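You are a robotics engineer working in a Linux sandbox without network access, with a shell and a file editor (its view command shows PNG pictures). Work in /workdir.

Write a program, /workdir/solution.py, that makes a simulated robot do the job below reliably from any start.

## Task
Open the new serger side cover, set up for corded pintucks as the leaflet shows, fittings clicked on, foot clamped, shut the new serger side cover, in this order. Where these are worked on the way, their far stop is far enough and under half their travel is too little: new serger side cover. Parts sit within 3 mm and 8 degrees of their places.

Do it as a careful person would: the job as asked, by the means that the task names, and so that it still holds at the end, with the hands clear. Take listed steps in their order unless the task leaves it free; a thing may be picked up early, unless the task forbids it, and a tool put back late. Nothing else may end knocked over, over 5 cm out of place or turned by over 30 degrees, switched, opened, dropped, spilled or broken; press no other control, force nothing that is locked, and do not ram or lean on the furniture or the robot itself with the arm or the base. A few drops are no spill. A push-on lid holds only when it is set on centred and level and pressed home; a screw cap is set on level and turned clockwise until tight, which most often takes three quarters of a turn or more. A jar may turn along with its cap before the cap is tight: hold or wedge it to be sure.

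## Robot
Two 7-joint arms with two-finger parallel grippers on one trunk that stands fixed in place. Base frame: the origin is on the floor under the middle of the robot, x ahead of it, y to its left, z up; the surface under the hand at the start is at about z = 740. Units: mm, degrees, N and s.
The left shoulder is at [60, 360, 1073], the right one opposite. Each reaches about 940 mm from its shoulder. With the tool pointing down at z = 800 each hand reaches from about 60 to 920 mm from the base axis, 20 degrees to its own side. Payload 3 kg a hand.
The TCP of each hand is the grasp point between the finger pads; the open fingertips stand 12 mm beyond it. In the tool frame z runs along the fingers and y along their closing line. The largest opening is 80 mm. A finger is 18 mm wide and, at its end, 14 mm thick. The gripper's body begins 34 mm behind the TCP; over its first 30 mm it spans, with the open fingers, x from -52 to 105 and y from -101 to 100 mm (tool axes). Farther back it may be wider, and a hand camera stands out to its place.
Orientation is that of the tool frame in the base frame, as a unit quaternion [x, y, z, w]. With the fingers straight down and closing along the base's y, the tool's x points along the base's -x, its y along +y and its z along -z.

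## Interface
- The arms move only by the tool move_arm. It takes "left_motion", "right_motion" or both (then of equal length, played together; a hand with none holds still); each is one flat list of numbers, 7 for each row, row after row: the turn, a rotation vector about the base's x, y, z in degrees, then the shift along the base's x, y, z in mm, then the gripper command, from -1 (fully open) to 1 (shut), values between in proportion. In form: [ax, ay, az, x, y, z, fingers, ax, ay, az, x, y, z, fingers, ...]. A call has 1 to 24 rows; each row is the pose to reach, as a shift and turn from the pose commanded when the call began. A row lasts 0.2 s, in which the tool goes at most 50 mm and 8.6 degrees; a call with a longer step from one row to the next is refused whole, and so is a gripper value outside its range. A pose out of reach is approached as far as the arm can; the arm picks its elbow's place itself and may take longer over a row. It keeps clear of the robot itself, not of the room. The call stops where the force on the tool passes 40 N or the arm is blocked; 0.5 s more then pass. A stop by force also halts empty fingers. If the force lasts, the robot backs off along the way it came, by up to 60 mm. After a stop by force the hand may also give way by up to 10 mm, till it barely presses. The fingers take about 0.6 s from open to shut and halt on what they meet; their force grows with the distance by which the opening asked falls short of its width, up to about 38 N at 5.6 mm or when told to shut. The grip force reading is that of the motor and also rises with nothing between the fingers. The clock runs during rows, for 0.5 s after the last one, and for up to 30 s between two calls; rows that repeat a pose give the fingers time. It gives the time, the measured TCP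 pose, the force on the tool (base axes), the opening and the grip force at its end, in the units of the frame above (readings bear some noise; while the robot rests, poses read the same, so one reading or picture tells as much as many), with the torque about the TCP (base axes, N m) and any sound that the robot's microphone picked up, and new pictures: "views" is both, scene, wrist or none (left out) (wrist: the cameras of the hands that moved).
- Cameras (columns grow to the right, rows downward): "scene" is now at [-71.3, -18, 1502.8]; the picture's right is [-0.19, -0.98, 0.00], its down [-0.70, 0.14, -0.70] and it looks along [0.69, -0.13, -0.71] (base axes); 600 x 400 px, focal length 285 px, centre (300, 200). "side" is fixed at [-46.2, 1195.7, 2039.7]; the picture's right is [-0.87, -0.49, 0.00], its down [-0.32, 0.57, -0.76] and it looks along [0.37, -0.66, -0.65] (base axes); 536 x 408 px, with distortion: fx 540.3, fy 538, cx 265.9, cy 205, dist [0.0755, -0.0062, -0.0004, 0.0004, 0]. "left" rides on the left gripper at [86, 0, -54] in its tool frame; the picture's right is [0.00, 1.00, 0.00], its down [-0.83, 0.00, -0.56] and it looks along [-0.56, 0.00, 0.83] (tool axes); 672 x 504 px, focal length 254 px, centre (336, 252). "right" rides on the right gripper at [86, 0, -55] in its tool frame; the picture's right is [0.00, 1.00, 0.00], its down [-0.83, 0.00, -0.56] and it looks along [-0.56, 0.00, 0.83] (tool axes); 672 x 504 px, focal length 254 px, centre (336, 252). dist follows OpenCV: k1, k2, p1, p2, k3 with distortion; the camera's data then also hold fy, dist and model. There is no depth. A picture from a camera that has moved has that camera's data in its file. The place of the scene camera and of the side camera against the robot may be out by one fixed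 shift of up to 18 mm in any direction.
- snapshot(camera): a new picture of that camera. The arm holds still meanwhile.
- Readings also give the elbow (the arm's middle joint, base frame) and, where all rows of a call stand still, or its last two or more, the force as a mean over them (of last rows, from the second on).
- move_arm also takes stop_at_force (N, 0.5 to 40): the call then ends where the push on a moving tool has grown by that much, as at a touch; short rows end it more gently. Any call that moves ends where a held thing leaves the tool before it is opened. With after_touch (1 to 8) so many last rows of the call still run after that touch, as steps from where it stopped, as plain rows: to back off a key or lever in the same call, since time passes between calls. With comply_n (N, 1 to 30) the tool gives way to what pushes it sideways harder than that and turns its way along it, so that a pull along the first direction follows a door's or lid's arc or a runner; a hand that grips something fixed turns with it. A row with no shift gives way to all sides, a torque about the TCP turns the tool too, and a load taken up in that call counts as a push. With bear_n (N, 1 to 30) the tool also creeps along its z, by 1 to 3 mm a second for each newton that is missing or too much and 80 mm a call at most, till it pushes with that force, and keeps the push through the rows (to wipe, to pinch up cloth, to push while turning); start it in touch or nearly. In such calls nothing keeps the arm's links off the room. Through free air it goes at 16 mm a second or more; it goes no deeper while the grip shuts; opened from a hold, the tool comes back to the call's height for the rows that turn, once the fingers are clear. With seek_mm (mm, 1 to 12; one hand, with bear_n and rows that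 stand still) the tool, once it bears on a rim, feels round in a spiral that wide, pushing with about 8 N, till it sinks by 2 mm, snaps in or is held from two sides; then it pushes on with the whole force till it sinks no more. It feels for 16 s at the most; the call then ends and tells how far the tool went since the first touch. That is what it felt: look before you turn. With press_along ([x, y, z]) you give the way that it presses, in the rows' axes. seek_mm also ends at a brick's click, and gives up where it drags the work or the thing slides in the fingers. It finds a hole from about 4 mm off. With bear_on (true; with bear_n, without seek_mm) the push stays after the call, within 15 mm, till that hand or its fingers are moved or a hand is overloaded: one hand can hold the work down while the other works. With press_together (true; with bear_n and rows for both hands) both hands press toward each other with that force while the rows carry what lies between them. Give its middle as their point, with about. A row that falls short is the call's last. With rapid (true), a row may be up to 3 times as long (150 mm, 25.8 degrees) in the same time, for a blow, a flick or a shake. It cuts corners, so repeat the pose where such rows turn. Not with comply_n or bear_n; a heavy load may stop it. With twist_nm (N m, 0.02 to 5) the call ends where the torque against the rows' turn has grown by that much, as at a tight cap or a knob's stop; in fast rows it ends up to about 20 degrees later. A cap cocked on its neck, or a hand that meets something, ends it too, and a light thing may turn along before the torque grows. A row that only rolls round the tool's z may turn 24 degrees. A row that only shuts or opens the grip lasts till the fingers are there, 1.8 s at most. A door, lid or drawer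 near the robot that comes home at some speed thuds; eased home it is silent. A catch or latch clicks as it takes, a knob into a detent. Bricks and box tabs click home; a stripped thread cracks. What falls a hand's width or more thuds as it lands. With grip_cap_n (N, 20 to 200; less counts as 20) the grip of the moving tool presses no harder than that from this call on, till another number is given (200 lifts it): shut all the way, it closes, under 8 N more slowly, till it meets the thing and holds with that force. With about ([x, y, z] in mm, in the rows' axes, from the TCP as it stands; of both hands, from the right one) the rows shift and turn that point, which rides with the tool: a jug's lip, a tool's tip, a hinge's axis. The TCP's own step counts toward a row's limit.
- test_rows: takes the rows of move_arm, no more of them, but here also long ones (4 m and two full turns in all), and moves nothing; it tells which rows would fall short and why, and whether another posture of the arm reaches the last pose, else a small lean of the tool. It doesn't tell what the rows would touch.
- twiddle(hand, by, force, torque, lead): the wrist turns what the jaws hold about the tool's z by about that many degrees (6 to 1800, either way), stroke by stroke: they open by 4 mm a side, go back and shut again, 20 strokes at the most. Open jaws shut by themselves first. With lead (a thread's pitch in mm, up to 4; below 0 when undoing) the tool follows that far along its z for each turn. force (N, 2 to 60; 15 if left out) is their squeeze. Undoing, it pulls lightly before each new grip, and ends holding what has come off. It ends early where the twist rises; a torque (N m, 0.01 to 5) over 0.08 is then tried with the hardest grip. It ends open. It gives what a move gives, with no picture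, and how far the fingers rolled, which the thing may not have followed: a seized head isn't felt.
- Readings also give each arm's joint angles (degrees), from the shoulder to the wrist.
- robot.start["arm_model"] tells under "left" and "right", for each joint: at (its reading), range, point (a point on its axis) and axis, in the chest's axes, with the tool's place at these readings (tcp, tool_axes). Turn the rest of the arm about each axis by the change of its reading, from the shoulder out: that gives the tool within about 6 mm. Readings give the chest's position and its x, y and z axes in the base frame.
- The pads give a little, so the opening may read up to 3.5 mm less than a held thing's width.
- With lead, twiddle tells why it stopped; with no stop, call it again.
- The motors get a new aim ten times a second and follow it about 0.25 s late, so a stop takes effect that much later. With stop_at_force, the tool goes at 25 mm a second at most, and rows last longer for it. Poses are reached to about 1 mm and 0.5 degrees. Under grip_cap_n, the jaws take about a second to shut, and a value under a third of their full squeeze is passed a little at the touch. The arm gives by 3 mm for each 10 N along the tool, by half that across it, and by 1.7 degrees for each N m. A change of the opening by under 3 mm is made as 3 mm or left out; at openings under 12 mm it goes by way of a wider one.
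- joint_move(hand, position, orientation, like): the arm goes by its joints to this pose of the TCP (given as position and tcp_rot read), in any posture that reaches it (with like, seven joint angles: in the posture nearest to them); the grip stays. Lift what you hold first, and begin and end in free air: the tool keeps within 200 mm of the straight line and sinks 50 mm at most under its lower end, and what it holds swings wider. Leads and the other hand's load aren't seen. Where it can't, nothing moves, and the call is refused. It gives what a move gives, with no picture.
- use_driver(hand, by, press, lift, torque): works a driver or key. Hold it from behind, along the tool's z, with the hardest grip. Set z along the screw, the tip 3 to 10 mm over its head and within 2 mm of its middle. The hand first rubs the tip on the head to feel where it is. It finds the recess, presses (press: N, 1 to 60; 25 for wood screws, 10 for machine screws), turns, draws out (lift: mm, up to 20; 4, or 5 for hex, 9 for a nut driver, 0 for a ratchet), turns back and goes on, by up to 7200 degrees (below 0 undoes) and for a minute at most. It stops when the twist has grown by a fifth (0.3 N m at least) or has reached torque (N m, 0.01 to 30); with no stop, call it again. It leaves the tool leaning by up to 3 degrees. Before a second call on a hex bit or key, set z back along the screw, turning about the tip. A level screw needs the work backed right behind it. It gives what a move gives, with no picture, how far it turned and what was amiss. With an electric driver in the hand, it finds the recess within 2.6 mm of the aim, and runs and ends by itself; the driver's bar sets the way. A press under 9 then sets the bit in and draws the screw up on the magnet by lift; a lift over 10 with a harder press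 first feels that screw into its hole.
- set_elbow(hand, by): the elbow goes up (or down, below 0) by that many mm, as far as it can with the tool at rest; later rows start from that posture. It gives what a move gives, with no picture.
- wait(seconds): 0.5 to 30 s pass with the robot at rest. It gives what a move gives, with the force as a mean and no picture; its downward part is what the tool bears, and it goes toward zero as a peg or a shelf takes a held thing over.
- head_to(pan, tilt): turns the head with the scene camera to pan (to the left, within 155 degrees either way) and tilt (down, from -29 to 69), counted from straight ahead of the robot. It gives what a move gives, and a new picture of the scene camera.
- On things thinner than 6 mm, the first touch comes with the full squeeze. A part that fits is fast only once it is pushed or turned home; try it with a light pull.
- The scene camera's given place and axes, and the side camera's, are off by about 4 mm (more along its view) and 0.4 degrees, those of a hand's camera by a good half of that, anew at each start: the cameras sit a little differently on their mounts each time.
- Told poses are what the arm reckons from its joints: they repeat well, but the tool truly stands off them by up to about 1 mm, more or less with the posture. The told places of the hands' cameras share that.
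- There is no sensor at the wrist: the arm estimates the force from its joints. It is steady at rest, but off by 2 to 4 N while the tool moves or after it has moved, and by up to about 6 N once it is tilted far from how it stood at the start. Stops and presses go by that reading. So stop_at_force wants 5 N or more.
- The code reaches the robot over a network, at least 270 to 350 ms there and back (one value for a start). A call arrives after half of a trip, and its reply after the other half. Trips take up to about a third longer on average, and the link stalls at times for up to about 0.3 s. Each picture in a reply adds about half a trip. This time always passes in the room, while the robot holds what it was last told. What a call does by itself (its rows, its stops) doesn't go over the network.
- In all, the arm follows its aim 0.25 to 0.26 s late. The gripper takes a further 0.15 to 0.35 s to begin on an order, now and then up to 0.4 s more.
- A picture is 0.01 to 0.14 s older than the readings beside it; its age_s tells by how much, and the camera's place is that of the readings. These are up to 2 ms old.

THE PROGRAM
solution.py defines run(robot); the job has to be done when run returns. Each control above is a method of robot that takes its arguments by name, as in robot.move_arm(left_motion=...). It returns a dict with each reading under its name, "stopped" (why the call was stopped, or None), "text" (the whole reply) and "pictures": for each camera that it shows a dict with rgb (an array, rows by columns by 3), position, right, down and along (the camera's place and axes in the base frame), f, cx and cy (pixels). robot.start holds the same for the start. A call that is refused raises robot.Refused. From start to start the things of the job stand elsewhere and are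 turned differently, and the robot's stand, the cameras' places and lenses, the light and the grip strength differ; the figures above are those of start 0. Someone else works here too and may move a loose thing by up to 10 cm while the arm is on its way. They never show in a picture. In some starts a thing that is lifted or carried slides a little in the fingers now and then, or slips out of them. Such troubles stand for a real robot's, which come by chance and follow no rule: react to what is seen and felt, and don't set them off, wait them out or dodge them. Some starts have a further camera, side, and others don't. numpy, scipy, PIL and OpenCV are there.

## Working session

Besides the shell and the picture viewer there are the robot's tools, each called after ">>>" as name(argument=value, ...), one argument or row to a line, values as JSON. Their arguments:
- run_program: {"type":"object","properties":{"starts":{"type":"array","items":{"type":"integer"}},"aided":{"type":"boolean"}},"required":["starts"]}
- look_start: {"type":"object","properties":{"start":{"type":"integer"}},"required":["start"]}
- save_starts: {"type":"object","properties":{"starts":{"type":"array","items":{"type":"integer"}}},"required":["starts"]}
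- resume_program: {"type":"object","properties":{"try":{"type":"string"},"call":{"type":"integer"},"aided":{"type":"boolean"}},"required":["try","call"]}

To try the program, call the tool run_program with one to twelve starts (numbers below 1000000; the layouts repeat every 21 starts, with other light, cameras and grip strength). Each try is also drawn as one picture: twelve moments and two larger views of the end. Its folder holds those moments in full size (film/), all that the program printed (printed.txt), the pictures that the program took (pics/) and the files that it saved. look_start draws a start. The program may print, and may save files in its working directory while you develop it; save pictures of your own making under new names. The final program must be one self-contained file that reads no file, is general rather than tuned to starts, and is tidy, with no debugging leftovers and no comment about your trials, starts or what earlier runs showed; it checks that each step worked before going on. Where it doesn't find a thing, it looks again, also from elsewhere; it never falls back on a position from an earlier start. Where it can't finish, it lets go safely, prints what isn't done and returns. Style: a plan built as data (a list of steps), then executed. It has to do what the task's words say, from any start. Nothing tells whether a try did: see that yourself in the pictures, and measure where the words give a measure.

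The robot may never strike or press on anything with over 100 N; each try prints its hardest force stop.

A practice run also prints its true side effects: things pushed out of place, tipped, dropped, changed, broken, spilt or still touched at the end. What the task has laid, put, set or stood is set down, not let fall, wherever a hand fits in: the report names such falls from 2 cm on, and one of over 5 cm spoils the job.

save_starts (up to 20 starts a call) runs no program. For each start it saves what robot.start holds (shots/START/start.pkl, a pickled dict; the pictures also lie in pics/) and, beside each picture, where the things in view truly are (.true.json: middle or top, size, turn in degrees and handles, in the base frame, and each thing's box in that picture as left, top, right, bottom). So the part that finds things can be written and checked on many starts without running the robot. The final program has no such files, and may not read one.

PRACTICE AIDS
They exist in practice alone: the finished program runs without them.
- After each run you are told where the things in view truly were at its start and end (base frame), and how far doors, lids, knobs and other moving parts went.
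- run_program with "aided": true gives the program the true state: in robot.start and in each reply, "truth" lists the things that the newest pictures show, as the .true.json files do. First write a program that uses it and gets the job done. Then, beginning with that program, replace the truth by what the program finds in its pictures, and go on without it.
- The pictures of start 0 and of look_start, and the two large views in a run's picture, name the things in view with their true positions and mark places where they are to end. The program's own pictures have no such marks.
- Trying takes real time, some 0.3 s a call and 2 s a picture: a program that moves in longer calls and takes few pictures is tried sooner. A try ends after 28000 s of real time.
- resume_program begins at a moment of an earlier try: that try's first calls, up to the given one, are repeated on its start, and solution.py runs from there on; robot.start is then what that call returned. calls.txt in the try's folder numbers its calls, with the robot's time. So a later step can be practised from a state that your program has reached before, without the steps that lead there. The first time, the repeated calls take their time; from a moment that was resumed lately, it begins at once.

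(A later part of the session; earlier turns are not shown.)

```bash
cd /workdir && cat src/a_math.py src/b_body.py src/c_scene.py src/d_hand.py
```

```text
"""Sets a serger up for corded pintucks with two arms.

Lengths are in mm, angles in degrees, forces in N. Places on the serger are given in its own
frame (u to its back, v to its left, z up from the floor), whose origin is on the side cover's hinge.
"""
import collections
import contextlib
import copy
import functools
import itertools
import math

import cv2
import numpy as np
from scipy import ndimage
from scipy.optimize import least_squares
from scipy.spatial import cKDTree
from scipy.spatial.transform import Rotation

X, Y, Z = np.eye(3)
TABLE = 740.0


class Trouble(Exception):
    """A step did not do what it should."""


# ---------------------------------------------------------------- geometry

def vec(*values):
    return np.array(values, float)


def unit(v):
    v = np.asarray(v, float)
    return v / np.linalg.norm(v, axis=-1, keepdims=True)


def turn(axis, degrees):
    """The rotation matrix about a unit axis."""
    a = math.radians(degrees)
    k = np.array([[0, -axis[2], axis[1]], [axis[2], 0, -axis[0]], [-axis[1], axis[0], 0]])
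    return np.eye(3) + math.sin(a) * k + (1 - math.cos(a)) * k @ k


def rotation_vector(matrix):
    """Axis times angle, in degrees."""
    return np.degrees(cv2.Rodrigues(np.ascontiguousarray(matrix))[0].ravel())


def from_vector(degrees):
    return cv2.Rodrigues(np.radians(np.asarray(degrees, float)))[0]


def heading(v):
    return math.degrees(math.atan2(v[1], v[0]))


def wrapped(degrees):
    return (degrees + 180.0) % 360.0 - 180.0


def corners(low, high):
    return np.array(list(itertools.product(*zip(low, high))), float)


def rings(*profile, count=28):
    """The corners of a round piece, from (radius, height) pairs."""
    around = np.arange(count) * 2 * math.pi / count
    return np.array([(r * math.cos(a), r * math.sin(a), z) for r, z in profile for a in around])


def grid(low, high, spacing):
    x, y = np.meshgrid(*[np.arange(a, b + spacing / 2, spacing) for a, b in zip(low[:2], high[:2])], indexing="ij")
    return np.stack([x, y, 0 * x], -1)


class Pose:
    """A place and an orientation; also the frame that they span."""

    def __init__(self, p, R=np.eye(3)):
        self.p, self.R = np.array(p, float), np.array(R, float)

    def __matmul__(self, other):
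        return Pose(self.at(other.p), self.R @ other.R)

    def at(self, points):
        return np.asarray(points, float) @ self.R.T + self.p

    def local(self, points):
        return (np.asarray(points, float) - self.p) @ self.R

    def inverse(self):
        return Pose(-self.p @ self.R, self.R.T)

    def shifted(self, by):
        return Pose(self.p + by, self.R)

    def backed(self, by):
        return self.shifted(-by * self.R[:, 2])

    @property
    def upright(self):
        return self.R[2, 2] > 0.95

    @property
    def yaw(self):
        return heading(self.R[:, 0])


def level(x, y, z, yaw=0.0):
    return Pose((x, y, z), turn(Z, yaw))


def pointing(azimuth, tilt):
    """Tool axes with a level closing line, the fingers tilted from straight down toward the azimuth.

    The camera is under the fingers when the tilt is positive, and over them when it is negative.
    """
    return turn(Z, azimuth) @ turn(Y, 180.0 - tilt)


def placed(R, point, tip):
    """The tool pose that brings a spot of the tool to a point."""
    return Pose(point - R @ vec(*tip), R)


def between(a, b, step=45.0, swing=8.0):
    """Poses along the straight way from a to b, without a."""
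    w = rotation_vector(b.R @ a.R.T)
    n = max(1, math.ceil(np.linalg.norm(b.p - a.p) / step), math.ceil(np.linalg.norm(w) / swing))
    return [Pose(a.p + (b.p - a.p) * k / n, from_vector(w * k / n) @ a.R) for k in range(1, n + 1)]


def sweep(way, step=20.0, swing=6.0):
    """The same along a way from pose to pose, with its start."""
    return [way[0], *(pose for a, b in zip(way, way[1:]) for pose in between(a, b, step, swing))]


# ---------------------------------------------------------------- the robot's body

def ball_box(low, high, radius, spacing):
    """Balls (x, y, z, radius) that line a box from inside."""
    axes = [np.linspace(a + radius, b - radius, math.ceil((b - a - 2 * radius) / spacing) + 1)
            for a, b in zip(low, high)]
    grid = np.stack(np.meshgrid(*axes, indexing="ij"), -1).reshape(-1, 3)
    outer = ((grid == grid.min(0)) | (grid == grid.max(0))).any(1)
    return np.c_[grid[outer], np.full(outer.sum(), radius)]


def ball_line(a, b, radius, count):
    centres = np.linspace(a, b, count, axis=-2)
    return np.concatenate([centres, np.broadcast_to(radius, centres.shape[:-1])[..., None]], -1)


PALM = np.vstack([
    ball_box((-20, -102, -102), (20, 101, -34), 9, 13),
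    ball_line((0, 0, -70), (0, 0, -100), (24, 30, 33), 3),
    ball_box((-53, -17, -82), (-28, 17, -43), 5, 9),
    ball_line((28, 0, -95), (84, 0, -70), 7, 7),
    ball_box((74, -14, -83), (111, 14, -47), 8, 11),
    ball_line((0, 0, -148), (0, 0, -240), 46, 5),
    [(34 * math.cos(a), 34 * math.sin(a), -118, 11) for a in np.arange(16) * math.pi / 8],
    ball_line((0, 45, -128), (0, 70, -128), 24, 2),
    ball_line((0, -45, -114), (0, -92, -114), 10, 4)])
FINGER = np.vstack([
    ball_box((-9, 0, -6), (9, 14, 12), 2.5, 6.5),
    ball_line((-5, 14, -10), (-5, 21, -28), 5.5, 3),
    ball_line((5, 14, -10), (5, 21, -28), 5.5, 3)])
PAD_MIDDLE, PAD_TIP = (0, 0, 3), (9, 0, 12)
HAND_CAMERA = Pose((86, 0, -54), np.array([[0, 1, 0], [-0.827, 0, -0.5622], [-0.5622, 0, 0.827]]).T)


def hand_balls(gap):
    finger = FINGER + (0, gap / 2, 0, 0)
    return np.vstack([PALM, finger, finger * (1, -1, 1, 1)])


def carried(balls, pose):
    return np.c_[pose.at(balls[:, :3]), balls[:, 3]]


def swept(balls, shifts):
    """Sets of balls at each of the shifts; the shifts are counted by the last axis but two."""
    return balls[..., None, :, :] + np.pad(shifts, [(0, 0)] * (np.ndim(shifts) - 1) + [(0, 1)])[..., None, :]


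def shifts_along(way):
    """Shifts at short steps from none through those of the way."""
    return np.vstack([np.linspace(a, b, int(np.linalg.norm(b - a) / 15) + 2) for a, b in zip([0 * Z, *way], way)])


class Chain:
    """Kinematics of one arm. Postures are rows of seven joint angles, and come in stacks."""

    STRAIN = vec(0.3, 0.2, 1.5, 0.0, 0.2, 0.0, 0.05)
    SEEDS = np.random.default_rng(0).uniform((-40, 0, -70, 80, -160, 0, -205), (100, 60, 70, 150, 160, 90, 115), (120, 7))

    def __init__(self, model, chest):
        self.zero = np.array(model["at"], float)
        self.low, self.high = np.array(model["range"], float).T
        self.points = chest.at(model["point"])
        self.axes = unit(np.array(model["axis"], float) @ chest.R.T)
        self.crosses = np.cross(np.eye(3), self.axes[:, None])
        axes = Rotation.from_matrix(np.array(model["tool_axes"], float).T).as_matrix()
        self.tool = chest @ Pose(model["tcp"], axes)
        self.handed = -np.sign(model["point"][0][1])

    def forward(self, postures):
        """The tool's places and axes, and a point on each joint's axis with that axis."""
        angles = np.radians(postures - self.zero)[..., None, None]
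        turns = np.eye(3) + np.sin(angles) * self.crosses + (1 - np.cos(angles)) * (self.crosses @ self.crosses)
        R, t = np.eye(3), np.zeros(3)
        points, axes = np.empty((2, *np.shape(postures), 3))
        for i in range(7):
            points[..., i, :], axes[..., i, :] = R @ self.points[i] + t, R @ self.axes[i]
            R = R @ turns[..., i, :, :]
            t = points[..., i, :] - R @ self.points[i]
        return R @ self.tool.p + t, R @ self.tool.R, points, axes

    def poses(self, postures):
        return [Pose(p, R) for p, R in zip(*self.forward(postures)[:2])]

    def solve(self, pose, postures, rounds=8):
        """The postures nearest to the given ones that reach a pose, and which of them do."""
        low, high = np.minimum(self.low + 3, postures), np.maximum(self.high - 3, postures)
        for _ in range(rounds):
            p, R, points, axes = self.forward(postures)
            twist = Rotation.from_matrix(pose.R @ R.swapaxes(1, 2)).as_rotvec()
            error = np.c_[(pose.p - p) / 400, twist][..., None]
            there = np.abs(error).max((1, 2)) < 0.002
            if there.all():
                break
            slopes = np.concatenate([np.cross(axes, p[:, None] - points) / 400, axes], -1)
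            for _ in range(2):
                step = np.degrees(slopes @ np.linalg.solve(slopes.swapaxes(1, 2) @ slopes + 4e-4 * np.eye(6), error))[..., 0]
                slopes[((postures <= low) & (step < 0)) | ((postures >= high) & (step > 0))] = 0
            postures = np.clip(postures + step / np.maximum(np.abs(step).max(1, keepdims=True) / 25, 1), low, high)
        return postures, there

    def follow(self, poses, postures):
        """The rows of postures in which the arm goes through the poses, from those postures that it can."""
        rows = np.reshape(postures, (-1, 1, 7))
        for pose in poses:
            if len(rows):
                postures, there = self.solve(pose, rows[:, -1])
                smooth = np.abs(postures - rows[:, -1]).max(1) < 20
                rows = np.concatenate([rows, postures[:, None]], 1)[there & smooth]
        return rows[:, 1:]

    def reaching(self, pose):
        """Postures of all kinds that reach a pose."""
        postures, there = self.solve(pose, self.SEEDS, 22)
        return postures[there & (np.abs(postures[:, 2]) < 110)]

    def strain(self, postures):
        """How unnatural postures are; it rises steeply near the joints' limits."""
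        shares = (2 * postures - self.low - self.high) / (self.high - self.low)
        return (self.STRAIN * shares ** 2 + 0.7 * shares ** 16).sum(-1)

    def spare(self, pose):
        """How much farther the arm could stretch."""
        to_shoulder = self.points[0] - pose.backed(207).p
        along = to_shoulder @ pose.R[:, 2]
        return 712 - math.hypot(along, math.sqrt(to_shoulder @ to_shoulder - along ** 2) - 88)

    def balls(self, postures):
        """Balls that hold the elbow, the forearm and the wrist. The forearm is cranked inward."""
        _, _, points, axes = self.forward(postures)
        elbow, wrist, inward = points[..., 3, :], points[..., 5, :], axes[..., 5, :] * self.handed
        back = axes[..., 4, :] * np.sign(np.sum(axes[..., 4, :] * (elbow - wrist), -1, keepdims=True))
        lines = [(wrist, wrist + 78 * inward, 54, 3),
                 (wrist + 80 * inward + 50 * back, wrist + 50 * inward + 190 * back, 48, 4),
                 (wrist + 230 * back, wrist + 330 * back, 62, 3),
                 (elbow - 50 * axes[..., 3, :], elbow + 50 * axes[..., 3, :], 66, 2)]
        return np.concatenate([ball_line(*line) for line in lines], -2)

# ---------------------------------------------------------------- things in the way

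def joined(a, b):
    """The signed distance to a corner, from the signed distances to its two faces."""
    return np.hypot(np.maximum(a, 0), np.maximum(b, 0)) + np.minimum(np.maximum(a, b), 0)


class Solid:
    """Something that fills part of the box of the given half sizes round its frame's origin."""

    def __init__(self, frame, half):
        self.frame, self.half = frame, vec(*half)
        reach = np.abs(frame.R) @ self.half
        self.low, self.high = frame.p - reach, frame.p + reach

    def moved(self, pose):
        other = copy.copy(self)
        Solid.__init__(other, pose @ self.frame, self.half)
        return other

    def corners(self):
        return self.frame.at(corners(-self.half, self.half))


class Block(Solid):
    """A box between two corners, its edges along y rounded."""

    def __init__(self, low, high, rounding=0.0):
        super().__init__(Pose((vec(*low) + high) / 2), (vec(*high) - low) / 2)
        self.rounding = rounding

    def distance(self, points):
        d = np.abs(self.frame.local(points)) - self.half
        return joined(joined(d[..., 0] + self.rounding, d[..., 2] + self.rounding) - self.rounding, d[..., 1])

    def balls(self):
        return carried(ball_box(-self.half, self.half, min(*self.half, 4), 10), self.frame)


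class Post(Solid):
    """A cylinder or cone on its foot."""

    def __init__(self, foot, height, radius, top_radius=None):
        self.radii = radius, top_radius or radius
        super().__init__(Pose(vec(*foot) + height / 2 * Z), (max(self.radii), max(self.radii), height / 2))

    def radius(self, z):
        return np.interp(z, (-self.half[2], self.half[2]), self.radii)

    def distance(self, points):
        x, y, z = np.moveaxis(self.frame.local(points), -1, 0)
        return joined(np.hypot(x, y) - self.radius(z), np.abs(z) - self.half[2])

    def balls(self):
        size = min(*self.half, 3)
        heights = np.linspace(size - self.half[2], self.half[2] - size, math.ceil((self.half[2] - size) / 6) + 1)
        points = rings(*[(self.radius(z) - size, z) for z in heights], count=1 if self.half[0] <= size else 14)
        return np.c_[self.frame.at(points), np.full(len(points), size)]


class Relief:
    """Things of no known shape, given as heights over a grid on the table."""

    def __init__(self, cells, heights):
        self.spacing = cells[1, 0, 0] - cells[0, 0, 0]
        self.low, self.high = cells[0, 0] + TABLE * Z, cells[-1, -1] + max(heights.max(), TABLE) * Z
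        levels = np.arange(TABLE, self.high[2] + 80, self.spacing)
        self.field = ndimage.distance_transform_edt(levels > heights[..., None], self.spacing) - self.spacing / 2

    def distance(self, points):
        return ndimage.map_coordinates(self.field, (points - self.low).T / self.spacing, order=1, mode="nearest")


class Balls:
    """A body made of balls."""

    def __init__(self, balls):
        self.balls = balls
        self.low, self.high = (balls[:, :3] - balls[:, 3:]).min(0), (balls[:, :3] + balls[:, 3:]).max(0)

    def distance(self, points):
        return (np.linalg.norm(points[:, None] - self.balls[:, :3], axis=-1) - self.balls[:, 3]).min(1)


def clearance(solids, balls, enough=40.0):
    """The least distance from balls (one set, or a stack of sets) to the solids."""
    balls = np.asarray(balls)
    flat = balls.reshape(-1, 4)
    least = np.full(len(flat), enough)
    low, high = flat[:, :3] - flat[:, 3:] - enough, flat[:, :3] + flat[:, 3:] + enough
    lowest, highest = low.min(0), high.max(0)
    for solid in solids:
        if (solid.low < highest).all() and (solid.high > lowest).all():
            near = np.flatnonzero(((low < solid.high) & (high > solid.low)).all(1))
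            least[near] = np.minimum(least[near], solid.distance(flat[near, :3]) - flat[near, 3])
    return least.reshape(balls.shape[:-1]).min(-1)

# ---------------------------------------------------------------- moving

OPEN, FREE = 80.0, 16.0
NO_LOAD = np.empty((0, 4))
HOMES = {"left": (400, 380, 1250), "right": (400, -450, 1250)}
HEAD = Block((-250, -130, 0), (20, 100, 1650))
DETOURS = [vec(pan, lean, 0, fold, 0, 0, 0) for lean, fold in ((-25, 10), (-30, -10), (-45, 5), (-15, 20))
           for pan in (0, -20, 20)]
Step = collections.namedtuple("Step", "pose posture free")


def wanted_room(at_end, shifts):
    """The clearance to keep on a way, at shifts from one of its ends."""
    return np.minimum(22.0, at_end - 2 + 0.12 * np.linalg.norm(shifts, axis=-1))


class Hand:
    """One arm with its gripper and its camera."""

    def __init__(self, rig, side):
        start = rig.robot.start
        self.rig, self.side = rig, side
        chest = Pose(start["chest position"], np.array(start["chest axes"], float).T)
        self.chain = Chain(start["arm_model"][side], chest)
        self.middle = 55.0 * self.chain.handed
        self.opening, self.load = OPEN, NO_LOAD
        self.correction = Pose((0, 0, 0))
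        self.read(start)
        self.aim = self.pose
        self.home = Pose(HOMES[side], pointing(0, 0))
        self.rest = min(self.chain.reaching(self.home), key=self.chain.strain)

    def read(self, reply):
        def reading(name):
            return np.array(reply[f"{self.side}_{name}"], float)
        self.pose = Pose(reading("position"), Rotation.from_quat(reading("tcp_rot")).as_matrix())
        self.joints, self.force = reading("joint angles"), reading("contact_force")
        self.gap = float(reading("finger_gap"))

    def balls(self):
        """The hand and what it holds, in the tool's frame."""
        return np.vstack([hand_balls(max(self.gap, self.opening)), self.load])

    def bulk(self):
        """The whole arm as something for the other one to keep away from."""
        hand = np.vstack([ball_line((0, -70, -55), (0, 70, -55), 62, 3), [(0, 0, -15, 55), (80, 0, -65, 48)],
                          ball_line((0, 0, -130), (0, 0, -230), 75, 3)])
        return Balls(np.vstack([carried(np.vstack([hand, self.load]), self.pose), self.chain.balls(self.joints) + (0, 0, 0, 20)]))

    def hand_room(self, solids, poses):
        own = self.balls()
        return clearance(solids, [carried(own, pose) for pose in poses])

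    def links_room(self, solids, postures):
        return clearance([*solids, HEAD], self.chain.balls(postures)) - 4

    def postures_for(self, solids, way, postures=None):
        """Postures in which the arm can begin a way, the best first: (merit, clearance on the way, posture)."""
        rows = self.chain.follow(sweep(way), self.chain.reaching(way[0]) if postures is None else postures)
        if not len(rows):
            return []
        rooms = self.links_room(solids, rows).min(1)
        merits = np.minimum(rooms, 12) / 16 + np.minimum(rooms, 30) / 150 - self.chain.strain(rows).max(1)
        return [(merits[k], rooms[k], rows[k, 0]) for k in np.argsort(-merits) if rooms[k] > 1]

    def arm_room(self, solids, way):
        """The clearance of the arm along a way, in its best posture."""
        return next((room for _, room, _ in self.postures_for(solids, way)), -1.0)

    def play(self, poses, **options):
        """Goes through the poses, a row each. False if the arm was stopped on the way."""
        command = float(np.clip(1 - self.opening / 40, -1, 1))
        views = options.pop("views", None)
        for first in range(0, len(poses), 24):
            part = poses[first:first + 24]
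            rows = [float(x) for pose in part
                    for x in (*rotation_vector(pose.R @ self.aim.R.T), *(pose.p - self.aim.p), command)]
            if views and first + 24 >= len(poses):
                options["views"] = views
            self.rig.call("move_arm", **{f"{self.side}_motion": rows}, **options)
            if self.rig.halt:
                return False
            self.aim = part[-1]
        return True

    def go(self, *way, step=25.0, pause=True, **options):
        """Goes straight from pose to pose, pausing for a row at each or only at the last."""
        legs = [between(a, b, step) + [b] * (pause or b is way[-1]) for a, b in zip((self.aim, *way), way)]
        return self.play(sum(legs, []), **options)

    def must_go(self, *way, **options):
        if not self.go(*way, **options):
            raise Trouble(f"the {self.side} hand was stopped: {self.rig.halt}")

    def go_exactly(self, goal, **options):
        """Goes to a pose in free air, and then takes out what it has missed by."""
        self.must_go(goal, **options)
        self.aim = self.pose
        if np.linalg.norm(self.pose.p - goal.p) > 0.3:
            self.must_go(goal)
            self.aim = self.pose

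    def touch(self, goal, step=4.0, force=6.0):
        """Goes toward the goal till it meets something. Returns how far short of the goal that is."""
        short = np.inf
        for _ in range(3):
            stopped = not self.go(goal, step=step, stop_at_force=force)
            before, short = short, np.linalg.norm(goal.p - self.pose.p)
            if not stopped or short < 5 or before - short < 1:
                break
        return short

    def press(self, limit=36.0):
        """Pushes down a little at a time, till something snaps home. False if nothing does."""
        start, heard = self.aim, len(self.rig.sounds)
        for _ in range(10):
            if not self.go(self.aim.shifted(-2.5 * Z), step=1.3) or self.force[2] > limit or self.rig.heard(heard):
                break
        self.go(Pose(self.pose.p, start.R))
        return self.rig.heard(heard)

    def grip(self, opening):
        self.opening = opening
        self.play([self.aim] * 2)

    def look(self):
        self.play([self.aim], views="wrist")
        return View(self, self.rig.reply["pictures"][self.side])

    def steps_along(self, solids, poses, posture, least):
        """Steps through a row of poses, as far as the arm gets with at least these clearances."""
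        steps = []
        for pose, room, need in zip(poses, self.hand_room(solids, poses), np.broadcast_to(least, len(poses))):
            rows = self.chain.follow([pose], posture)
            if room < need or not len(rows) or len(steps) > 2 and self.links_room(solids, rows[0, 0]) < 1:
                break
            posture = rows[0, 0]
            steps.append(Step(pose, posture, room > FREE))
        return steps

    def exits(self, solids, pose, posture):
        """Rows of steps from a pose up into free air, straight or first aside; the roomiest first."""
        own = carried(self.balls(), pose)
        here = clearance(solids, own)

        def merit(aside):
            shifts = shifts_along([aside, aside + 180 * Z])
            lack = (wanted_room(here, shifts) - clearance(solids, swept(own, shifts))).max()
            return -max(lack, 0) - 0.02 * np.linalg.norm(aside)
        for aside in sorted([0 * Z, *rings((30, 10), (70, 20), (130, 30), count=8)], key=merit, reverse=True)[:8]:
            turning = pose.shifted(aside)
            poses = sweep([pose, turning, turning.shifted(max(1330 - turning.p[2], 0) * Z)])
            least = np.minimum(wanted_room(here, np.array([other.p for other in poses]) - pose.p), 5)
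            steps = self.steps_along(solids, poses, posture, least)
            if any(step.free for step in steps):
                yield steps

    def swing(self, solids, start, end):
        """The steps by which the joints go evenly from one posture to another, if that is well clear of everything."""
        postures = np.linspace(start, end, int(np.abs(end - start).max() / 2) + 2)
        links, poses = self.links_room(solids, postures), self.chain.poses(postures)
        if links.min() < min(FREE, links[0] - 1, links[-1] - 1) or any(
                some and self.hand_room(solids, some).min() < FREE for some in (poses[1:-1:5], poses[1:-1])):
            return []
        return [Step(pose, posture, True) for pose, posture in zip(poses[1:], postures[1:])]

    def across(self, solids, out, back):
        """The lowest route that leaves by one exit and comes in by another, or None."""
        def last_under(steps, height):
            free = [k for k, step in enumerate(steps) if step.free]
            return max([k for k in free if steps[k].pose.p[2] < height] or free[:1])
        for a, b in sorted({(last_under(out, height), last_under(back, height)) for height in range(860, 1400, 50)}):
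            middle = self.swing(solids, out[a].posture, back[b].posture)
            if middle:
                return out[:a + 1] + middle[:-1] + back[b::-1]
        return None

    def homeward(self, solids, exits):
        """A route by one of the exits to the posture of rest, or None."""
        ways = [steps[:k + 1] for steps in exits for k in [k for k, step in enumerate(steps) if step.free][::-3][::-1]]
        for detour, way in itertools.product([np.zeros(7), *DETOURS], ways):
            stop = np.clip(way[-1].posture + detour, self.chain.low + 8, self.chain.high - 8)
            first = self.swing(solids, way[-1].posture, stop)
            second = first and self.swing(solids, stop, self.rest)
            if second:
                return way + first + second
        return None

    def plan(self, solids, goal, then=()):
        """The steps of a route to the goal, in a posture in which the poses after it can be reached; or None."""
        ends = self.hand_room(solids, [self.aim, goal])
        choices = self.postures_for(solids, [goal, *then]) if ends[1] > 2 else []
        if not choices:
            return None
        poses = sweep([self.aim, goal])
        places = np.array([pose.p for pose in poses])
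        wanted = np.minimum(wanted_room(ends[0], places - self.aim.p), wanted_room(ends[1], places - goal.p))
        straight = self.steps_along(solids, poses, self.joints, wanted - 1)
        onward = len(straight) == len(poses) and self.postures_for(solids, [goal, *then], straight[-1].posture)
        if onward and onward[0][0] > choices[0][0] - 0.15:
            return straight
        tried, outs = [], list(itertools.islice(self.exits(solids, self.aim, self.joints), 3))
        way_home = functools.cache(lambda: self.homeward(solids, outs))
        for _, _, posture in choices:
            if len(tried) < 3 and all(np.abs(posture - other).max() > 30 for other in tried):
                tried.append(posture)
                backs = list(itertools.islice(self.exits(solids, goal, posture), 3))
                route = next(filter(None, (self.across(solids, *pair) for pair in zip(outs, backs))), None)
                way_in = not route and way_home() and self.homeward(solids, backs)
                if route or way_in:
                    return route or way_home() + way_in[::-1]
        return straight if onward else None

    def hop(self, step):
        """Goes to a step by its joints. False if the robot knows no such way."""
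        try:
            self.rig.call("joint_move", hand=self.side, position=step.pose.p.tolist(), like=step.posture.tolist(),
                          orientation=Rotation.from_matrix(step.pose.R).as_quat().tolist())
        except Trouble:
            return False
        if self.rig.halt:
            raise Trouble(f"the {self.side} hand was stopped: {self.rig.halt}")
        self.aim = step.pose
        return True

    def take_route(self, solids, route):
        """Goes by its joints where it is in free air, so that the elbow is under control; elsewhere by slow rows."""
        for free, stretch in itertools.groupby(route[1:], key=lambda step: step.free):
            steps = list(stretch)
            if not free:
                self.must_go(*(step.pose for step in steps), step=12, pause=False)
            while free and steps:
                near = np.cumprod([np.abs(step.posture - self.joints).max() < 60 for step in steps]).sum()
                clear = (k for k in range(near - 1, -1, -2) if self.swing(solids, self.joints, steps[k].posture))
                k = next((k for k in itertools.islice(clear, 0, 9, 3) if self.hop(steps[k])), None)
                if k is None:
                    k = min(3, len(steps) - 1)
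                    self.must_go(*(step.pose for step in steps[:k + 1]), step=12, pause=False)
                steps = steps[k + 1:]
        self.aim = self.pose


class Rig:
    """The robot: it keeps both hands' readings, and what was last heard, up to date."""

    def __init__(self, robot):
        self.robot, self.reply, self.sounds, self.halt = robot, robot.start, [], None
        self.left, self.right = Hand(self, "left"), Hand(self, "right")

    def call(self, control, **arguments):
        try:
            self.reply = getattr(self.robot, control)(**arguments)
        except self.robot.Refused as refusal:
            raise Trouble(f"{control} was refused: {refusal}") from None
        lines = self.reply["text"].splitlines()
        self.sounds += [line for line in lines if line.startswith("heard")]
        self.halt = self.reply["stopped"] or next((line for line in lines if "out of reach" in line), None)
        for hand in (self.left, self.right):
            if f"{hand.side}_position" in self.reply:
                hand.read(self.reply)
            if self.halt:
                hand.aim = hand.pose
        return self.reply

    def heard(self, since):
        """Whether something has clicked or snapped since that many sounds were heard."""
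        return any("click" in sound or "snap" in sound for sound in self.sounds[since:])
```

```bash
cd /workdir && cat src/e_eye.py src/f_fit.py src/f_mount.py src/g_parts.py
```

```text
# ---------------------------------------------------------------- seeing

COLOURS = {"red": (0.70, 0.25, 0.26), "orange": (0.52, 0.25, 0.09), "yellow": (0.56, 0.45, 0.11),
           "blue": (0.15, 0.30, 0.43), "purple": (0.17, 0.08, 0.25), "wood": (0.80, 0.63, 0.47)}
DARKEST = {"grey": 0.54, "black": 0.25}


class View:
    """A picture from a hand's camera."""

    def __init__(self, hand, picture):
        axes = np.array([picture[name] for name in ("right", "down", "along")], float).T
        self.hand, self.told = hand, Pose(hand.pose.at(HAND_CAMERA.p), Rotation.from_matrix(axes).as_matrix())
        self.pose, self.tool, self.gap = self.told @ hand.correction, hand.pose, hand.gap
        self.focal, self.centre = picture["f"], vec(picture["cx"], picture["cy"]) - 0.5
        self.raw = np.asarray(picture["rgb"], np.uint8)
        self.clear = self.uncovered(hand.gap)
        shown = self.raw[self.clear][::7].astype(np.float32)
        sums = shown.sum(1)
        self.white = np.median(shown[sums >= np.percentile(sums, 75)], axis=0)
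        self.masks = {}

    def uncovered(self, gap):
        """Where the hand's own fingers and body don't hide the room."""
        mask = np.ones(self.raw.shape[:2], np.uint8)
        pieces = [corners((-20, -40, -40), (21, 40, -33))]
        for side in (1, -1):
            pad = corners((-10, -1, -7), (10, 15, 13))
            shank = np.vstack([corners((-11, 4, -7), (11, 15, -5)), corners((-12, 10, -36), (12, 29, -30))])
            pieces += [(piece + (0, gap / 2, 0)) * (1, side, 1) for piece in (pad, shank)]
        for piece in pieces:
            local = HAND_CAMERA.local(piece)
            pixels = local[:, :2] / local[:, 2:] * self.focal + self.centre
            cv2.fillConvexPoly(mask, cv2.convexHull(pixels.round().astype(np.int32)), 0)
        mask[int(self.centre[1] + 0.8 * self.focal):] = 0
        return cv2.erode(mask, np.ones((5, 5), np.uint8), borderValue=0) > 0

    def project(self, points):
        """The pixels of points; those behind the camera fall far outside the picture."""
        local = self.pose.local(points)
        depth = local[..., 2:]
        return np.where(depth > 10, local[..., :2] / np.maximum(depth, 10) * self.focal + self.centre, -1e4)

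    def rays(self, pixels):
        flat = (np.asarray(pixels, float) - self.centre) / self.focal
        return unit(np.concatenate([flat, np.ones_like(flat[..., :1])], -1) @ self.pose.R.T)

    def at_height(self, pixels, z):
        rays = self.rays(pixels)
        return self.pose.p + rays * (z - self.pose.p[2]) / np.minimum(rays[..., 2:], -1e-3)

    def shows(self, pixels, mask=None):
        """Whether the pixels lie in the uncovered part of the picture, or in a mask."""
        rows, columns = self.clear.shape
        column, row = np.moveaxis(np.clip(pixels + 0.5, 0, (columns - 1, rows - 1)).astype(int), -1, 0)
        return (self.clear if mask is None else mask)[row, column]

    def tinted(self, colour, points):
        """Whether the picture has a colour where these points would be."""
        if colour not in self.masks:
            self.masks[colour] = looks(self.raw / self.white, colour) & self.clear
        return self.shows(self.project(points), self.masks[colour])

    def colours(self, pixels):
        """The colours at rows of pixels, as shares of white."""
        return cv2.remap(self.raw, np.float32(pixels), None, cv2.INTER_LINEAR) / self.white


def strength(rgb, colour):
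    """How much of a colour there is: about 1 on it and 0 beside it, in proportion where they mix."""
    if colour in DARKEST:
        return rgb.mean(-1) * -1.6
    chroma = vec(*COLOURS[colour]) - np.mean(COLOURS[colour])
    return rgb @ (chroma / (chroma @ chroma))


def looks(rgb, colour, leeway=1.0):
    """Which of the colours could be this one, in any light or shade."""
    hsv = cv2.cvtColor(np.float32(rgb).reshape(1, -1, 3), cv2.COLOR_RGB2HSV).reshape(rgb.shape)
    hue, saturation, value = np.moveaxis(hsv, -1, 0)
    if colour in DARKEST:
        return (value < DARKEST[colour] * leeway) & (saturation * value < 0.08 * leeway)
    own_hue, own_saturation, _ = cv2.cvtColor(np.float32([[COLOURS[colour]]]), cv2.COLOR_RGB2HSV)[0, 0]
    spread = 12 if own_hue < 60 or colour == "red" else 30
    return ((np.abs(wrapped(hue - own_hue)) < spread * leeway) & (saturation * value > 0.05 / leeway) &
            (saturation > 0.5 * own_saturation / leeway ** 2) & (saturation < 1.55 * own_saturation * leeway))


# ---------------------------------------------------------------- fitting shapes to pictures

def depth_in(polygon, pixels):
    """How far inside a convex outline the pixels lie."""
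    along = unit(np.roll(polygon, -1, 0) - polygon)
    return ((pixels[:, None] - polygon) * (along[:, ::-1] * (-1, 1))).sum(-1).min(1)


class Shape:
    """How a thing looks: convex pieces (colour, corners), the upper ones last, and straight edges.

    The colour "any" stands for an outline of either contrast; a piece without a colour only hides others.
    """

    def __init__(self, pieces=(), edges=()):
        self.pieces = [(colour, np.array(points, float)) for colour, points in pieces]
        self.edges = np.array(edges, float).reshape(-1, 2, 3)
        self.tints = {colour: np.vstack([points for own, points in self.pieces if own == colour])
                      for colour, _ in self.pieces if colour not in (None, "any")}
        self.middle = np.vstack([*self.tints.values()] or [Z]).mean(0) * (1, 1, 0)

    def outline(self, view, pose):
        """For each piece: its colour, points on the outline, and the way out in the picture."""
        hulls = []
        for colour, points in self.pieces:
            pixels = view.project(pose.at(points))
            if pixels.min() < -5e3:
                return
            order = cv2.convexHull(np.float32(pixels), returnPoints=False)[:, 0]
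            edge_on = np.ptp(points[:, 2]) == 0 and unit(pose.local(view.pose.p) - points[0])[2] < 0.2
            if len(order) > 2 and not edge_on:
                hulls.append((colour, points[order], pixels[order]))
        for k, (colour, points, _) in enumerate(hulls):
            if colour:
                spots, normals = self.along(view, pose, points, np.roll(points, -1, 0))
                pixels, free = view.project(pose.at(spots)), np.ones(len(spots), bool)
                for j, (other, _, polygon) in enumerate(hulls):
                    if j > k or j < k and other == colour:
                        free &= depth_in(polygon, pixels + normals) < -0.3
                yield colour, spots[free], normals[free]
        if len(self.edges):
            yield ("any", *self.along(view, pose, self.edges[:, 0], self.edges[:, 1]))

    @staticmethod
    def along(view, pose, a, b):
        """Evenly spaced points on the lines from a to b, with the lines' normals in the picture."""
        runs = view.project(pose.at(b)) - view.project(pose.at(a))
        lengths = np.linalg.norm(runs, axis=1)
        lengths[lengths > 2000] = 0
        ends = np.cumsum(lengths)
        count = int(np.clip(ends[-1] / 2, 12, 240)) if ends[-1] > 6 else 0
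        at = (np.arange(count) + 0.5) / max(count, 1) * ends[-1]
        line = np.searchsorted(ends, at)
        share = 1 - (ends[line] - at) / lengths[line]
        return a[line] + (b - a)[line] * share[:, None], unit(runs[line])[:, ::-1] * (1, -1)


def edges_near(view, colour, pixels, normals, reach):
    """How far along each normal the edge of a colour lies, and whether there is a clear one."""
    steps = np.arange(-reach - 2, reach + 2.1, 0.5)
    rgb = view.colours(pixels[:, None] + normals[:, None] * steps[:, None])
    if colour == "any":
        amount = rgb.mean(-1)
        drop = np.abs(amount[:, :-4] - amount[:, 4:]) / (amount.mean(1, keepdims=True) + 0.03)
    else:
        amount = strength(rgb, colour)
        drop = amount[:, :-4] - amount[:, 4:]
    steps, each = steps[2:-2], np.arange(len(pixels))
    peaks = np.where(drop >= ndimage.maximum_filter1d(drop, 3, axis=1), drop, 0)
    best = 2 + np.argmax((np.minimum(peaks, 0.3 + 0.3 * peaks) * (1 - 0.4 * (steps / reach) ** 2))[:, 2:-2], 1)
    window = np.stack([drop[each, best + k] for k in range(-2, 3)], 1)
    weights = np.maximum(window - 0.6 * window[:, 2:3], 1e-6)
    clear = peaks[each, best] > 0.09
    if colour != "any":
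        clear &= looks(rgb[each, best - 1], colour, 1.5)
    return steps[best] + weights @ np.arange(-1, 1.1, 0.5) / weights.sum(1), clear


def fit(views, shape, pose, leeway, axes=np.eye(3), reaches=(6, 3, 2, 1.5)):
    """Moves a shape onto its outline in the views.

    The leeway says how far it may shift along, and turn about, each of the axes. Returns the pose
    and, for each view that should show it, the share of the outline that was found.
    """
    leeway, start, x = vec(*leeway), pose, np.zeros(6)

    def moved(by):
        return Pose(start.p + axes @ (by * leeway)[:3], from_vector(axes @ (by * leeway)[3:]) @ start.R)
    for reach in reaches:
        pose, nudged = moved(x), [moved(x + 1e-3 * e) for e in np.eye(6)]
        slopes, offsets, shares = [np.empty((0, 6))], [np.empty(0)], []
        for view in views:
            found = shown = whole = 0
            for colour, spots, normals in shape.outline(view, pose):
                pixels = view.project(pose.at(spots))
                seen = view.shows(pixels + 2 * normals) & view.shows(pixels - 2 * normals)
                whole += len(seen)
                if seen.any():
                    spots, normals, pixels = spots[seen], normals[seen], pixels[seen]
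                    zoom = max(1.0, 0.55 * view.focal / view.pose.local(pose.at(spots))[:, 2].mean())
                    offset, clear = edges_near(view, colour, pixels, normals, reach * zoom)
                    slope = np.stack([((view.project(p.at(spots)) - pixels) * normals).sum(1) for p in nudged], 1)
                    slopes.append(slope[clear] * 1e3)
                    offsets.append(offset[clear])
                    found, shown = found + (clear & (np.abs(offset) < 1.2 * zoom)).sum(), shown + len(clear)
            if shown > 0.3 * whole:
                shares.append(found / shown)
        slope, offset, step = np.vstack(slopes), np.concatenate(offsets), np.zeros(6)
        for scale in (reach, reach / 2, reach / 4, reach / 4):
            weighted = slope.T / (1 + ((offset - slope @ step) / scale) ** 2)
            step = np.linalg.solve(weighted @ slope + np.eye(6), weighted @ offset - x)
        x = x + step
    return moved(x), shares


def support(shares):
    """One figure for how well a fit held: other things may hide the shape in half of the views."""
    return float(np.mean(sorted(shares)[len(shares) // 2:])) if shares else 0.0


def best_fit(views, shape, starts, leeway, **options):
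    """The best of the fits from several starts: (support, pose)."""
    pose, shares = max((fit(views, shape, start, leeway, **options) for start in starts),
                       key=lambda pair: sum(pair[1]) / (len(pair[1]) + 0.2))
    return support(shares), pose


def likely(views, shape, attitude, places, count):
    """Those of the places where the views best show a shape's colours, and others round them."""
    scores, size = np.zeros(len(places)), 22.0
    for colour, points in shape.tints.items():
        points = attitude.at(points) - attitude.at(shape.middle) * (1, 1, 0)
        middle, radius = points.mean(0), np.ptp(points[:, :2], axis=0).max() / 2
        inner = middle + 0.6 * (points[::len(points) // 6 + 1] - middle)
        outer = rings((1.2 * radius + 4, points[:, 2].min()), count=6) + middle * (1, 1, 0)
        total, weights = np.zeros(len(places)), np.full(len(places), 0.25 * len(views))
        for view in views:
            seen = np.flatnonzero(view.shows(view.project(places + middle)))
            inside, outside = (view.tinted(colour, places[seen, None] + probes).mean(1) for probes in (inner, outer))
            total[seen] += inside - outside
            weights[seen] += 1
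        scores, size = scores + total / weights / len(shape.tints), max(size, radius)
    best = []
    while len(best) < count and scores.max(initial=0) > 0.04:
        near = np.linalg.norm(places - places[np.argmax(scores)], axis=1) < size
        best.append(np.average(places, axis=0, weights=near * np.maximum(scores - 0.6 * scores.max(), 0)))
        scores[near] = 0
    return best


def in_sight(view, point, solids, margin=0.0):
    """Whether a point is in the picture, with none of the solids before it."""
    sight = np.linspace(view.pose.p, point, 40)[:-1]
    return view.shows(view.project(point)) and clearance(solids, np.c_[sight, 0 * sight[:, 0]]) > margin


def search(views, shape, attitudes, places, leeway, solids, count=6):
    """The best fits of a shape, in any of its attitudes, over the places: (support, pose), the best first."""
    found = []
    for place in likely(views, shape, attitudes[0], places, count):
        near = sorted((view for view in views if in_sight(view, place + attitudes[0].p + 15 * Z, solids)),
                      key=lambda view: np.linalg.norm(view.pose.p - place))[:6]
        close = any(np.linalg.norm(view.pose.p - place - attitudes[0].p) < 250 for view in near)
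        poses = [level(0, 0, 0, yaw) @ pose for pose in attitudes for yaw in ((-10, 0, 10) if close and leeway[5] else (0,))]
        poses = [pose.shifted(place - pose.at(shape.middle) * (1, 1, 0)) for pose in poses]
        score, pose = best_fit(near, shape, poses, leeway, reaches=(8, 5, 3, 2, 1.5))
        if all(np.linalg.norm(pose.p - other.p) > 12 for _, other in found):
            found.append((score, pose))
    return sorted(found, key=lambda pair: -pair[0])


# ---------------------------------------------------------------- how the cameras sit on the hands

PAD_EDGES = np.array([[(9, 1, 8.8), (9, 8, 8.8)], [(9, 9.35, 7), (9, 9.35, -4)],
                      [(7, 9.35, -5.15), (-7, 9.35, -5.15)], [(-9, 1, -5.85), (-9, 8, -5.85)]])


def matches(views):
    """Pixels that show the same spots, for each pair of views that share enough of them."""
    sift, matcher = cv2.SIFT_create(1500, contrastThreshold=0.015, enable_precise_upscale=True), cv2.BFMatcher()
    features, found = [], []
    for view in views:
        spots, codes = sift.detectAndCompute(cv2.cvtColor(view.raw, cv2.COLOR_RGB2GRAY), np.uint8(view.clear))
        if len(spots) > 8:
            features.append((view, np.array([spot.pt for spot in spots]), codes))
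    for (a, spots_a, codes_a), (b, spots_b, codes_b) in itertools.combinations(features, 2):
        pairs = np.array([(best.queryIdx, best.trainIdx) for best, second in matcher.knnMatch(codes_a, codes_b, k=2)
                          if best.distance < 0.75 * second.distance], int).reshape(-1, 2)
        here, there = spots_a[pairs[:, 0]], spots_b[pairs[:, 1]]
        near = np.abs(passing(a, here, b, there)) < 4
        if near.sum() >= 6 and np.linalg.norm(a.pose.p - b.pose.p) > 25:
            found.append((a, here[near], b, there[near]))
    return found


def passing(a, here, b, there):
    """By how many pixels the rays of two views miss each other."""
    base, rays_a, rays_b = b.pose.p - a.pose.p, a.rays(here), b.rays(there)
    spread = np.sum(np.cross(base, rays_a) ** 2 + np.cross(base, rays_b) ** 2, 1)
    return a.focal * np.cross(rays_a, rays_b) @ base / np.sqrt(spread + 1e-9)


def shift_by_fingers(hand, views):
    """Where the camera sits, going by the edges of the open fingers' pads in its views."""
    own = [view for view in views if view.hand is hand]
    still = copy.copy(own[0])
    still.raw, still.clear = np.uint8(np.median([view.raw for view in own], axis=0)), np.ones_like(still.clear)
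    still.pose = HAND_CAMERA @ hand.correction
    pad = PAD_EDGES + (0, still.gap / 2, 0)
    seen, shares = fit([still], Shape(edges=np.vstack([pad, pad * (1, -1, 1)])), Pose((0, 0, 0)), (5, 5, 5, 0, 0, 0),
                       reaches=(8, 4, 2, 2))
    return hand.correction.p - seen.p @ HAND_CAMERA.R if support(shares) > 0.6 else None


def calibrate(hands, views):
    """Finds how each camera sits on its hand. Returns the matches that it went by."""
    found, shifts = matches(views), [None] * len(hands)

    def misses(x):
        for hand, shift, six in zip(hands, shifts, x.reshape(-1, 6)):
            hand.correction = Pose(six[:3] if shift is None else shift, from_vector(six[3:] / 10))
        for view in views:
            view.pose = view.told @ view.hand.correction
        return np.concatenate([x * 0.1] + [passing(*match) for match in found])
    x = np.zeros(6 * len(hands))
    for _ in range(2):
        x = least_squares(misses, x, loss="cauchy", f_scale=0.3).x
        misses(x)
        shifts = [shift_by_fingers(hand, views) for hand in hands]
    misses(x)
    return found


# ---------------------------------------------------------------- the serger and its parts

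BED, DECK, PIN_TOP, MAST_TOP = 855.0, 949.0, 1010.0, 1144.0
PINS = [(153.0, -186.7), (153.0, -258.8), (147.7, -335.0), (54.7, -339.8)]
MAST = (98.0, -278.8)
HINGE, COVER_TRAVEL = vec(0, 0, 758), 55.0
LEVER_PIVOT, LEVER_TRAVEL = vec(0.3, 36, 912), 50.0
SERGER_BODY = {
    "bed": Block((-130, -184, TABLE), (126, -58, BED)),
    "pillar": Block((-38, -308, TABLE), (173, -183, DECK)),
    "door handle": Block((-46, -300, 866), (-36, -284, 902)),
    "head": Block((-34, -308, 920), (75, 31, 1016), 38),
    "thread guides": Block((70, -308, 940), (83, -120, 998)),
    "face": Block((-34, -58, 903), (74, 31, 975), 6),
    "take-up": Block((-42, -56, 908), (-30, -24, 1005), 3),
    "needle housing": Block((-39, -80, 922), (-15, -59, 950)),
    "needle": Block((-38, -80, 880), (25, -60, 925)),
    "slider": Block((-42, -126, 950), (-30, -102, 968)),
    "selector": Block((-44, -262, 955), (-30, -240, 975)),
    "dial": Block((-30, -329, 940), (14, -305, 984), 21),
    "feed lever": Block((-33, -331, 802), (1, -305, 815)),
    "handwheel": Block((50, -332, 786), (118, -305, 854), 33),
    "deck": Block((21, -364, 893), (191, -149, DECK)),
    "lever": Block((-30, 28, 886), (8, 44, 921)),
    "mast": Post((*MAST, DECK), MAST_TOP - DECK, 6.5),
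    **{f"pin {k}": Post((*pin, DECK), PIN_TOP - DECK, 6.5, 3) for k, pin in enumerate(PINS)}}
COVER_BODY = {
    "cover wall": Block((-125, -8, -6), (126, 2, 96)),
    "cover top": Block((-129, -58, 88), (126, 2, 96)),
    "cover front": Block((-122, -58, 0), (-80, 0, 96)),
    "cover back": Block((116, -58, 0), (126, 0, 96)),
    "cover handle": Block((-51, 0, 79), (-9, 9, 87))}
BED_EDGES = [[(*a, BED), (*b, BED)] for a, b in [
    ((-129.9, -62), (-129.9, -170)), ((-115, -183.8), (-40, -183.8)), ((-35.1, -92), (-35.1, -178)),
    ((-80, -87), (-40, -87)), ((-82.7, -60), (-82.7, -85))]]
COVER_EDGES = [[(-129.9, -15, 97), (-129.9, -52, 97)], [(-115, 1.3, 97), (-45, 1.3, 97)]]
DECK_EDGES = [[(*a, DECK), (*b, DECK)] for a, b in [
    ((190.8, -165), (190.8, -345)), ((40, -364.3), (175, -364.3)), ((100, -148.7), (175, -148.7))]]
LABEL = ("red", corners((-31.2, -92, 948.5), (-31.2, -61, 972)))
MAST_SHAPE = Shape([("any", rings((5, DECK), (5, 1108))), ("any", rings((6.5, 1108), (6.5, MAST_TOP)))])
UPRIGHTS = [("any", rings((6.3, DECK), (3, PIN_TOP)) + (*pin, 0)) for pin in PINS] + [
    (colour, points + (*MAST, 0)) for colour, points in MAST_SHAPE.pieces]
PLATE = Shape([("black", corners((-52, -84.1, BED), (-29, -81, BED)))], [[(*a, BED), (*b, BED)] for a, b in [
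    ((-82.5, -60), (-82.5, -80)), ((-80, -87.1), (-38, -87.1)), ((-34.5, -92), (-34.5, -130)),
    ((-0.9, -90), (-0.9, -104)), ((-130, -62), (-130, -130))]])
SERGER = Shape([LABEL, *UPRIGHTS], BED_EDGES + DECK_EDGES + list(np.add(COVER_EDGES, HINGE)))


class Kind:
    """A sort of part: how it looks, the room that it takes, and where it is gripped.

    Its origin is in the middle of its underside. The pads reach down to `low` over that and close to `gap`.
    """

    def __init__(self, pieces, body, low=0.0, gap=0.0, rests=(TABLE, BED), is_round=True, leeway=None):
        self.shape, self.body, self.rests, self.is_round = Shape(pieces), body, rests, is_round
        self.low, self.gap, self.opening = low, gap, max(gap + 12, 26)
        self.balls = np.vstack([solid.balls() for solid in body])
        self.leeway = leeway or (10, 10, 0, 0, 0, 0 if is_round else 15)

    def attitudes(self, height):
        return [level(0, 0, height, yaw) for yaw in range(0, 1 if self.is_round else 360, 30)]

    def grasp(self, base, azimuth, tilt):
        """The tool's pose with the middle of its pads over the base."""
        height = self.low + 9 * (math.cos(math.radians(tilt)) + abs(math.sin(math.radians(tilt))))
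        return placed(pointing(azimuth, tilt), base + height * Z, PAD_MIDDLE)


def cone_kind(colour):
    return Kind([(colour, rings((27.7, 8), (18, 100), (16.5, 104))), (None, rings((12, 103), (12, 113))),
                 ("any", rings((5.8, 113.5)))],
                [Post((0, 0, 0), 103, 27.5, 17), Post((0, 0, 103), 9, 12)], 82, 38)


HOLDER = Kind([("grey", rings((24.7, 0), (24.7, 4))), ("grey", rings((16, 4), (12.7, 44))), ("black", rings((7.2, 44.4)))],
              [Post((0, 0, 0), 4, 25), Post((0, 0, 4), 40, 16, 12.5)], 30, 25.5)
REEL = Kind([("purple", rings((19, 3), (19, 33))), ("any", rings((21, 33), (21, 36))), ("black", rings((7, 36)))],
            [Post((0, 0, 0), 36, 21)], 26, 41)
CAP = Kind([("red", rings((17, 0), (17, 3))), ("red", rings((10, 3), (10, 12)))],
           [Post((0, 0, 0), 3, 17), Post((0, 0, 3), 9, 10)], 4.2, 19)
FOOT = Kind([("any", np.vstack([corners((-9.3, -8, 0), (9.3, 16, 2.4)), corners((-9.3, -20.8, 5), (9.3, -20.8, 6.6))])),
             ("orange", corners((-8.5, 14.2, 4.9), (8.5, 20.1, 4.9)))],
            [Block((-9.3, -21, 0), (9.3, 21, 8))], 0, 18, (760.0, TABLE, BED), False)
GUIDE = Kind([("orange", np.vstack([corners((-5, -5.7, 2), (15, 5.7, 2)), corners((-1, -5.7, 5.4), (8.5, 5.7, 5.4))])),
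              ("orange", corners((-15, -6, 0), (15, 6, 2))),
              ("orange", rings((4.9, -4.3), (4.9, 4.3))[:, (0, 2, 1)] + (4, 0, 10.3))],
             [Block((-15, -6, 0), (15, 6, 3)), Block((-1, -5, 3), (9, 5, 15))], 2.8, 9, (756.0, TABLE, BED), False)
BAR = Kind([("any", rings((3, 0), (3, 170))), ("any", corners((-88, -7, 170), (170, 7, 177)))],
           [Post((0, 0, 0), 169, 3), Block((-89, -7, 170), (171, 21, 177))], 173.5, 6.5, is_round=False)
BAR_IN_STAND = Shape([*BAR.shape.pieces, (None, rings((12, -10), (12, 55)))])
BAR_GRASPS = [placed(turn(Z, angle) @ turn(Y, 90) @ turn(Z, roll), vec(x, 0, BAR.low), PAD_MIDDLE)
              for x in (-78, -35, 58) for angle in sorted(range(-105, 106, 15), key=abs) for roll in (90, -90)]
STAND = Kind([("wood", corners((-45, -35, 10), (45, 35, 10))), ("any", corners((-50, -40, 0), (50, 40, 10))),
              (None, rings((12, 10), (12, 65)))],
             [Block((-50, -40, 0), (50, 40, 10)), Post((0, 0, 10), 55, 12)], is_round=False)


class Part:
    """A part, where it was last seen, and whether it is still to be fitted."""

    def __init__(self, name, kind):
        self.name, self.kind, self.pose, self.loose = name, kind, None, True

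    def located(self):
        if self.pose is None:
            raise Trouble(f"the {self.name} isn't to be seen")
        return self

    def solids(self):
        return [solid.moved(self.pose) for solid in self.kind.body]
```

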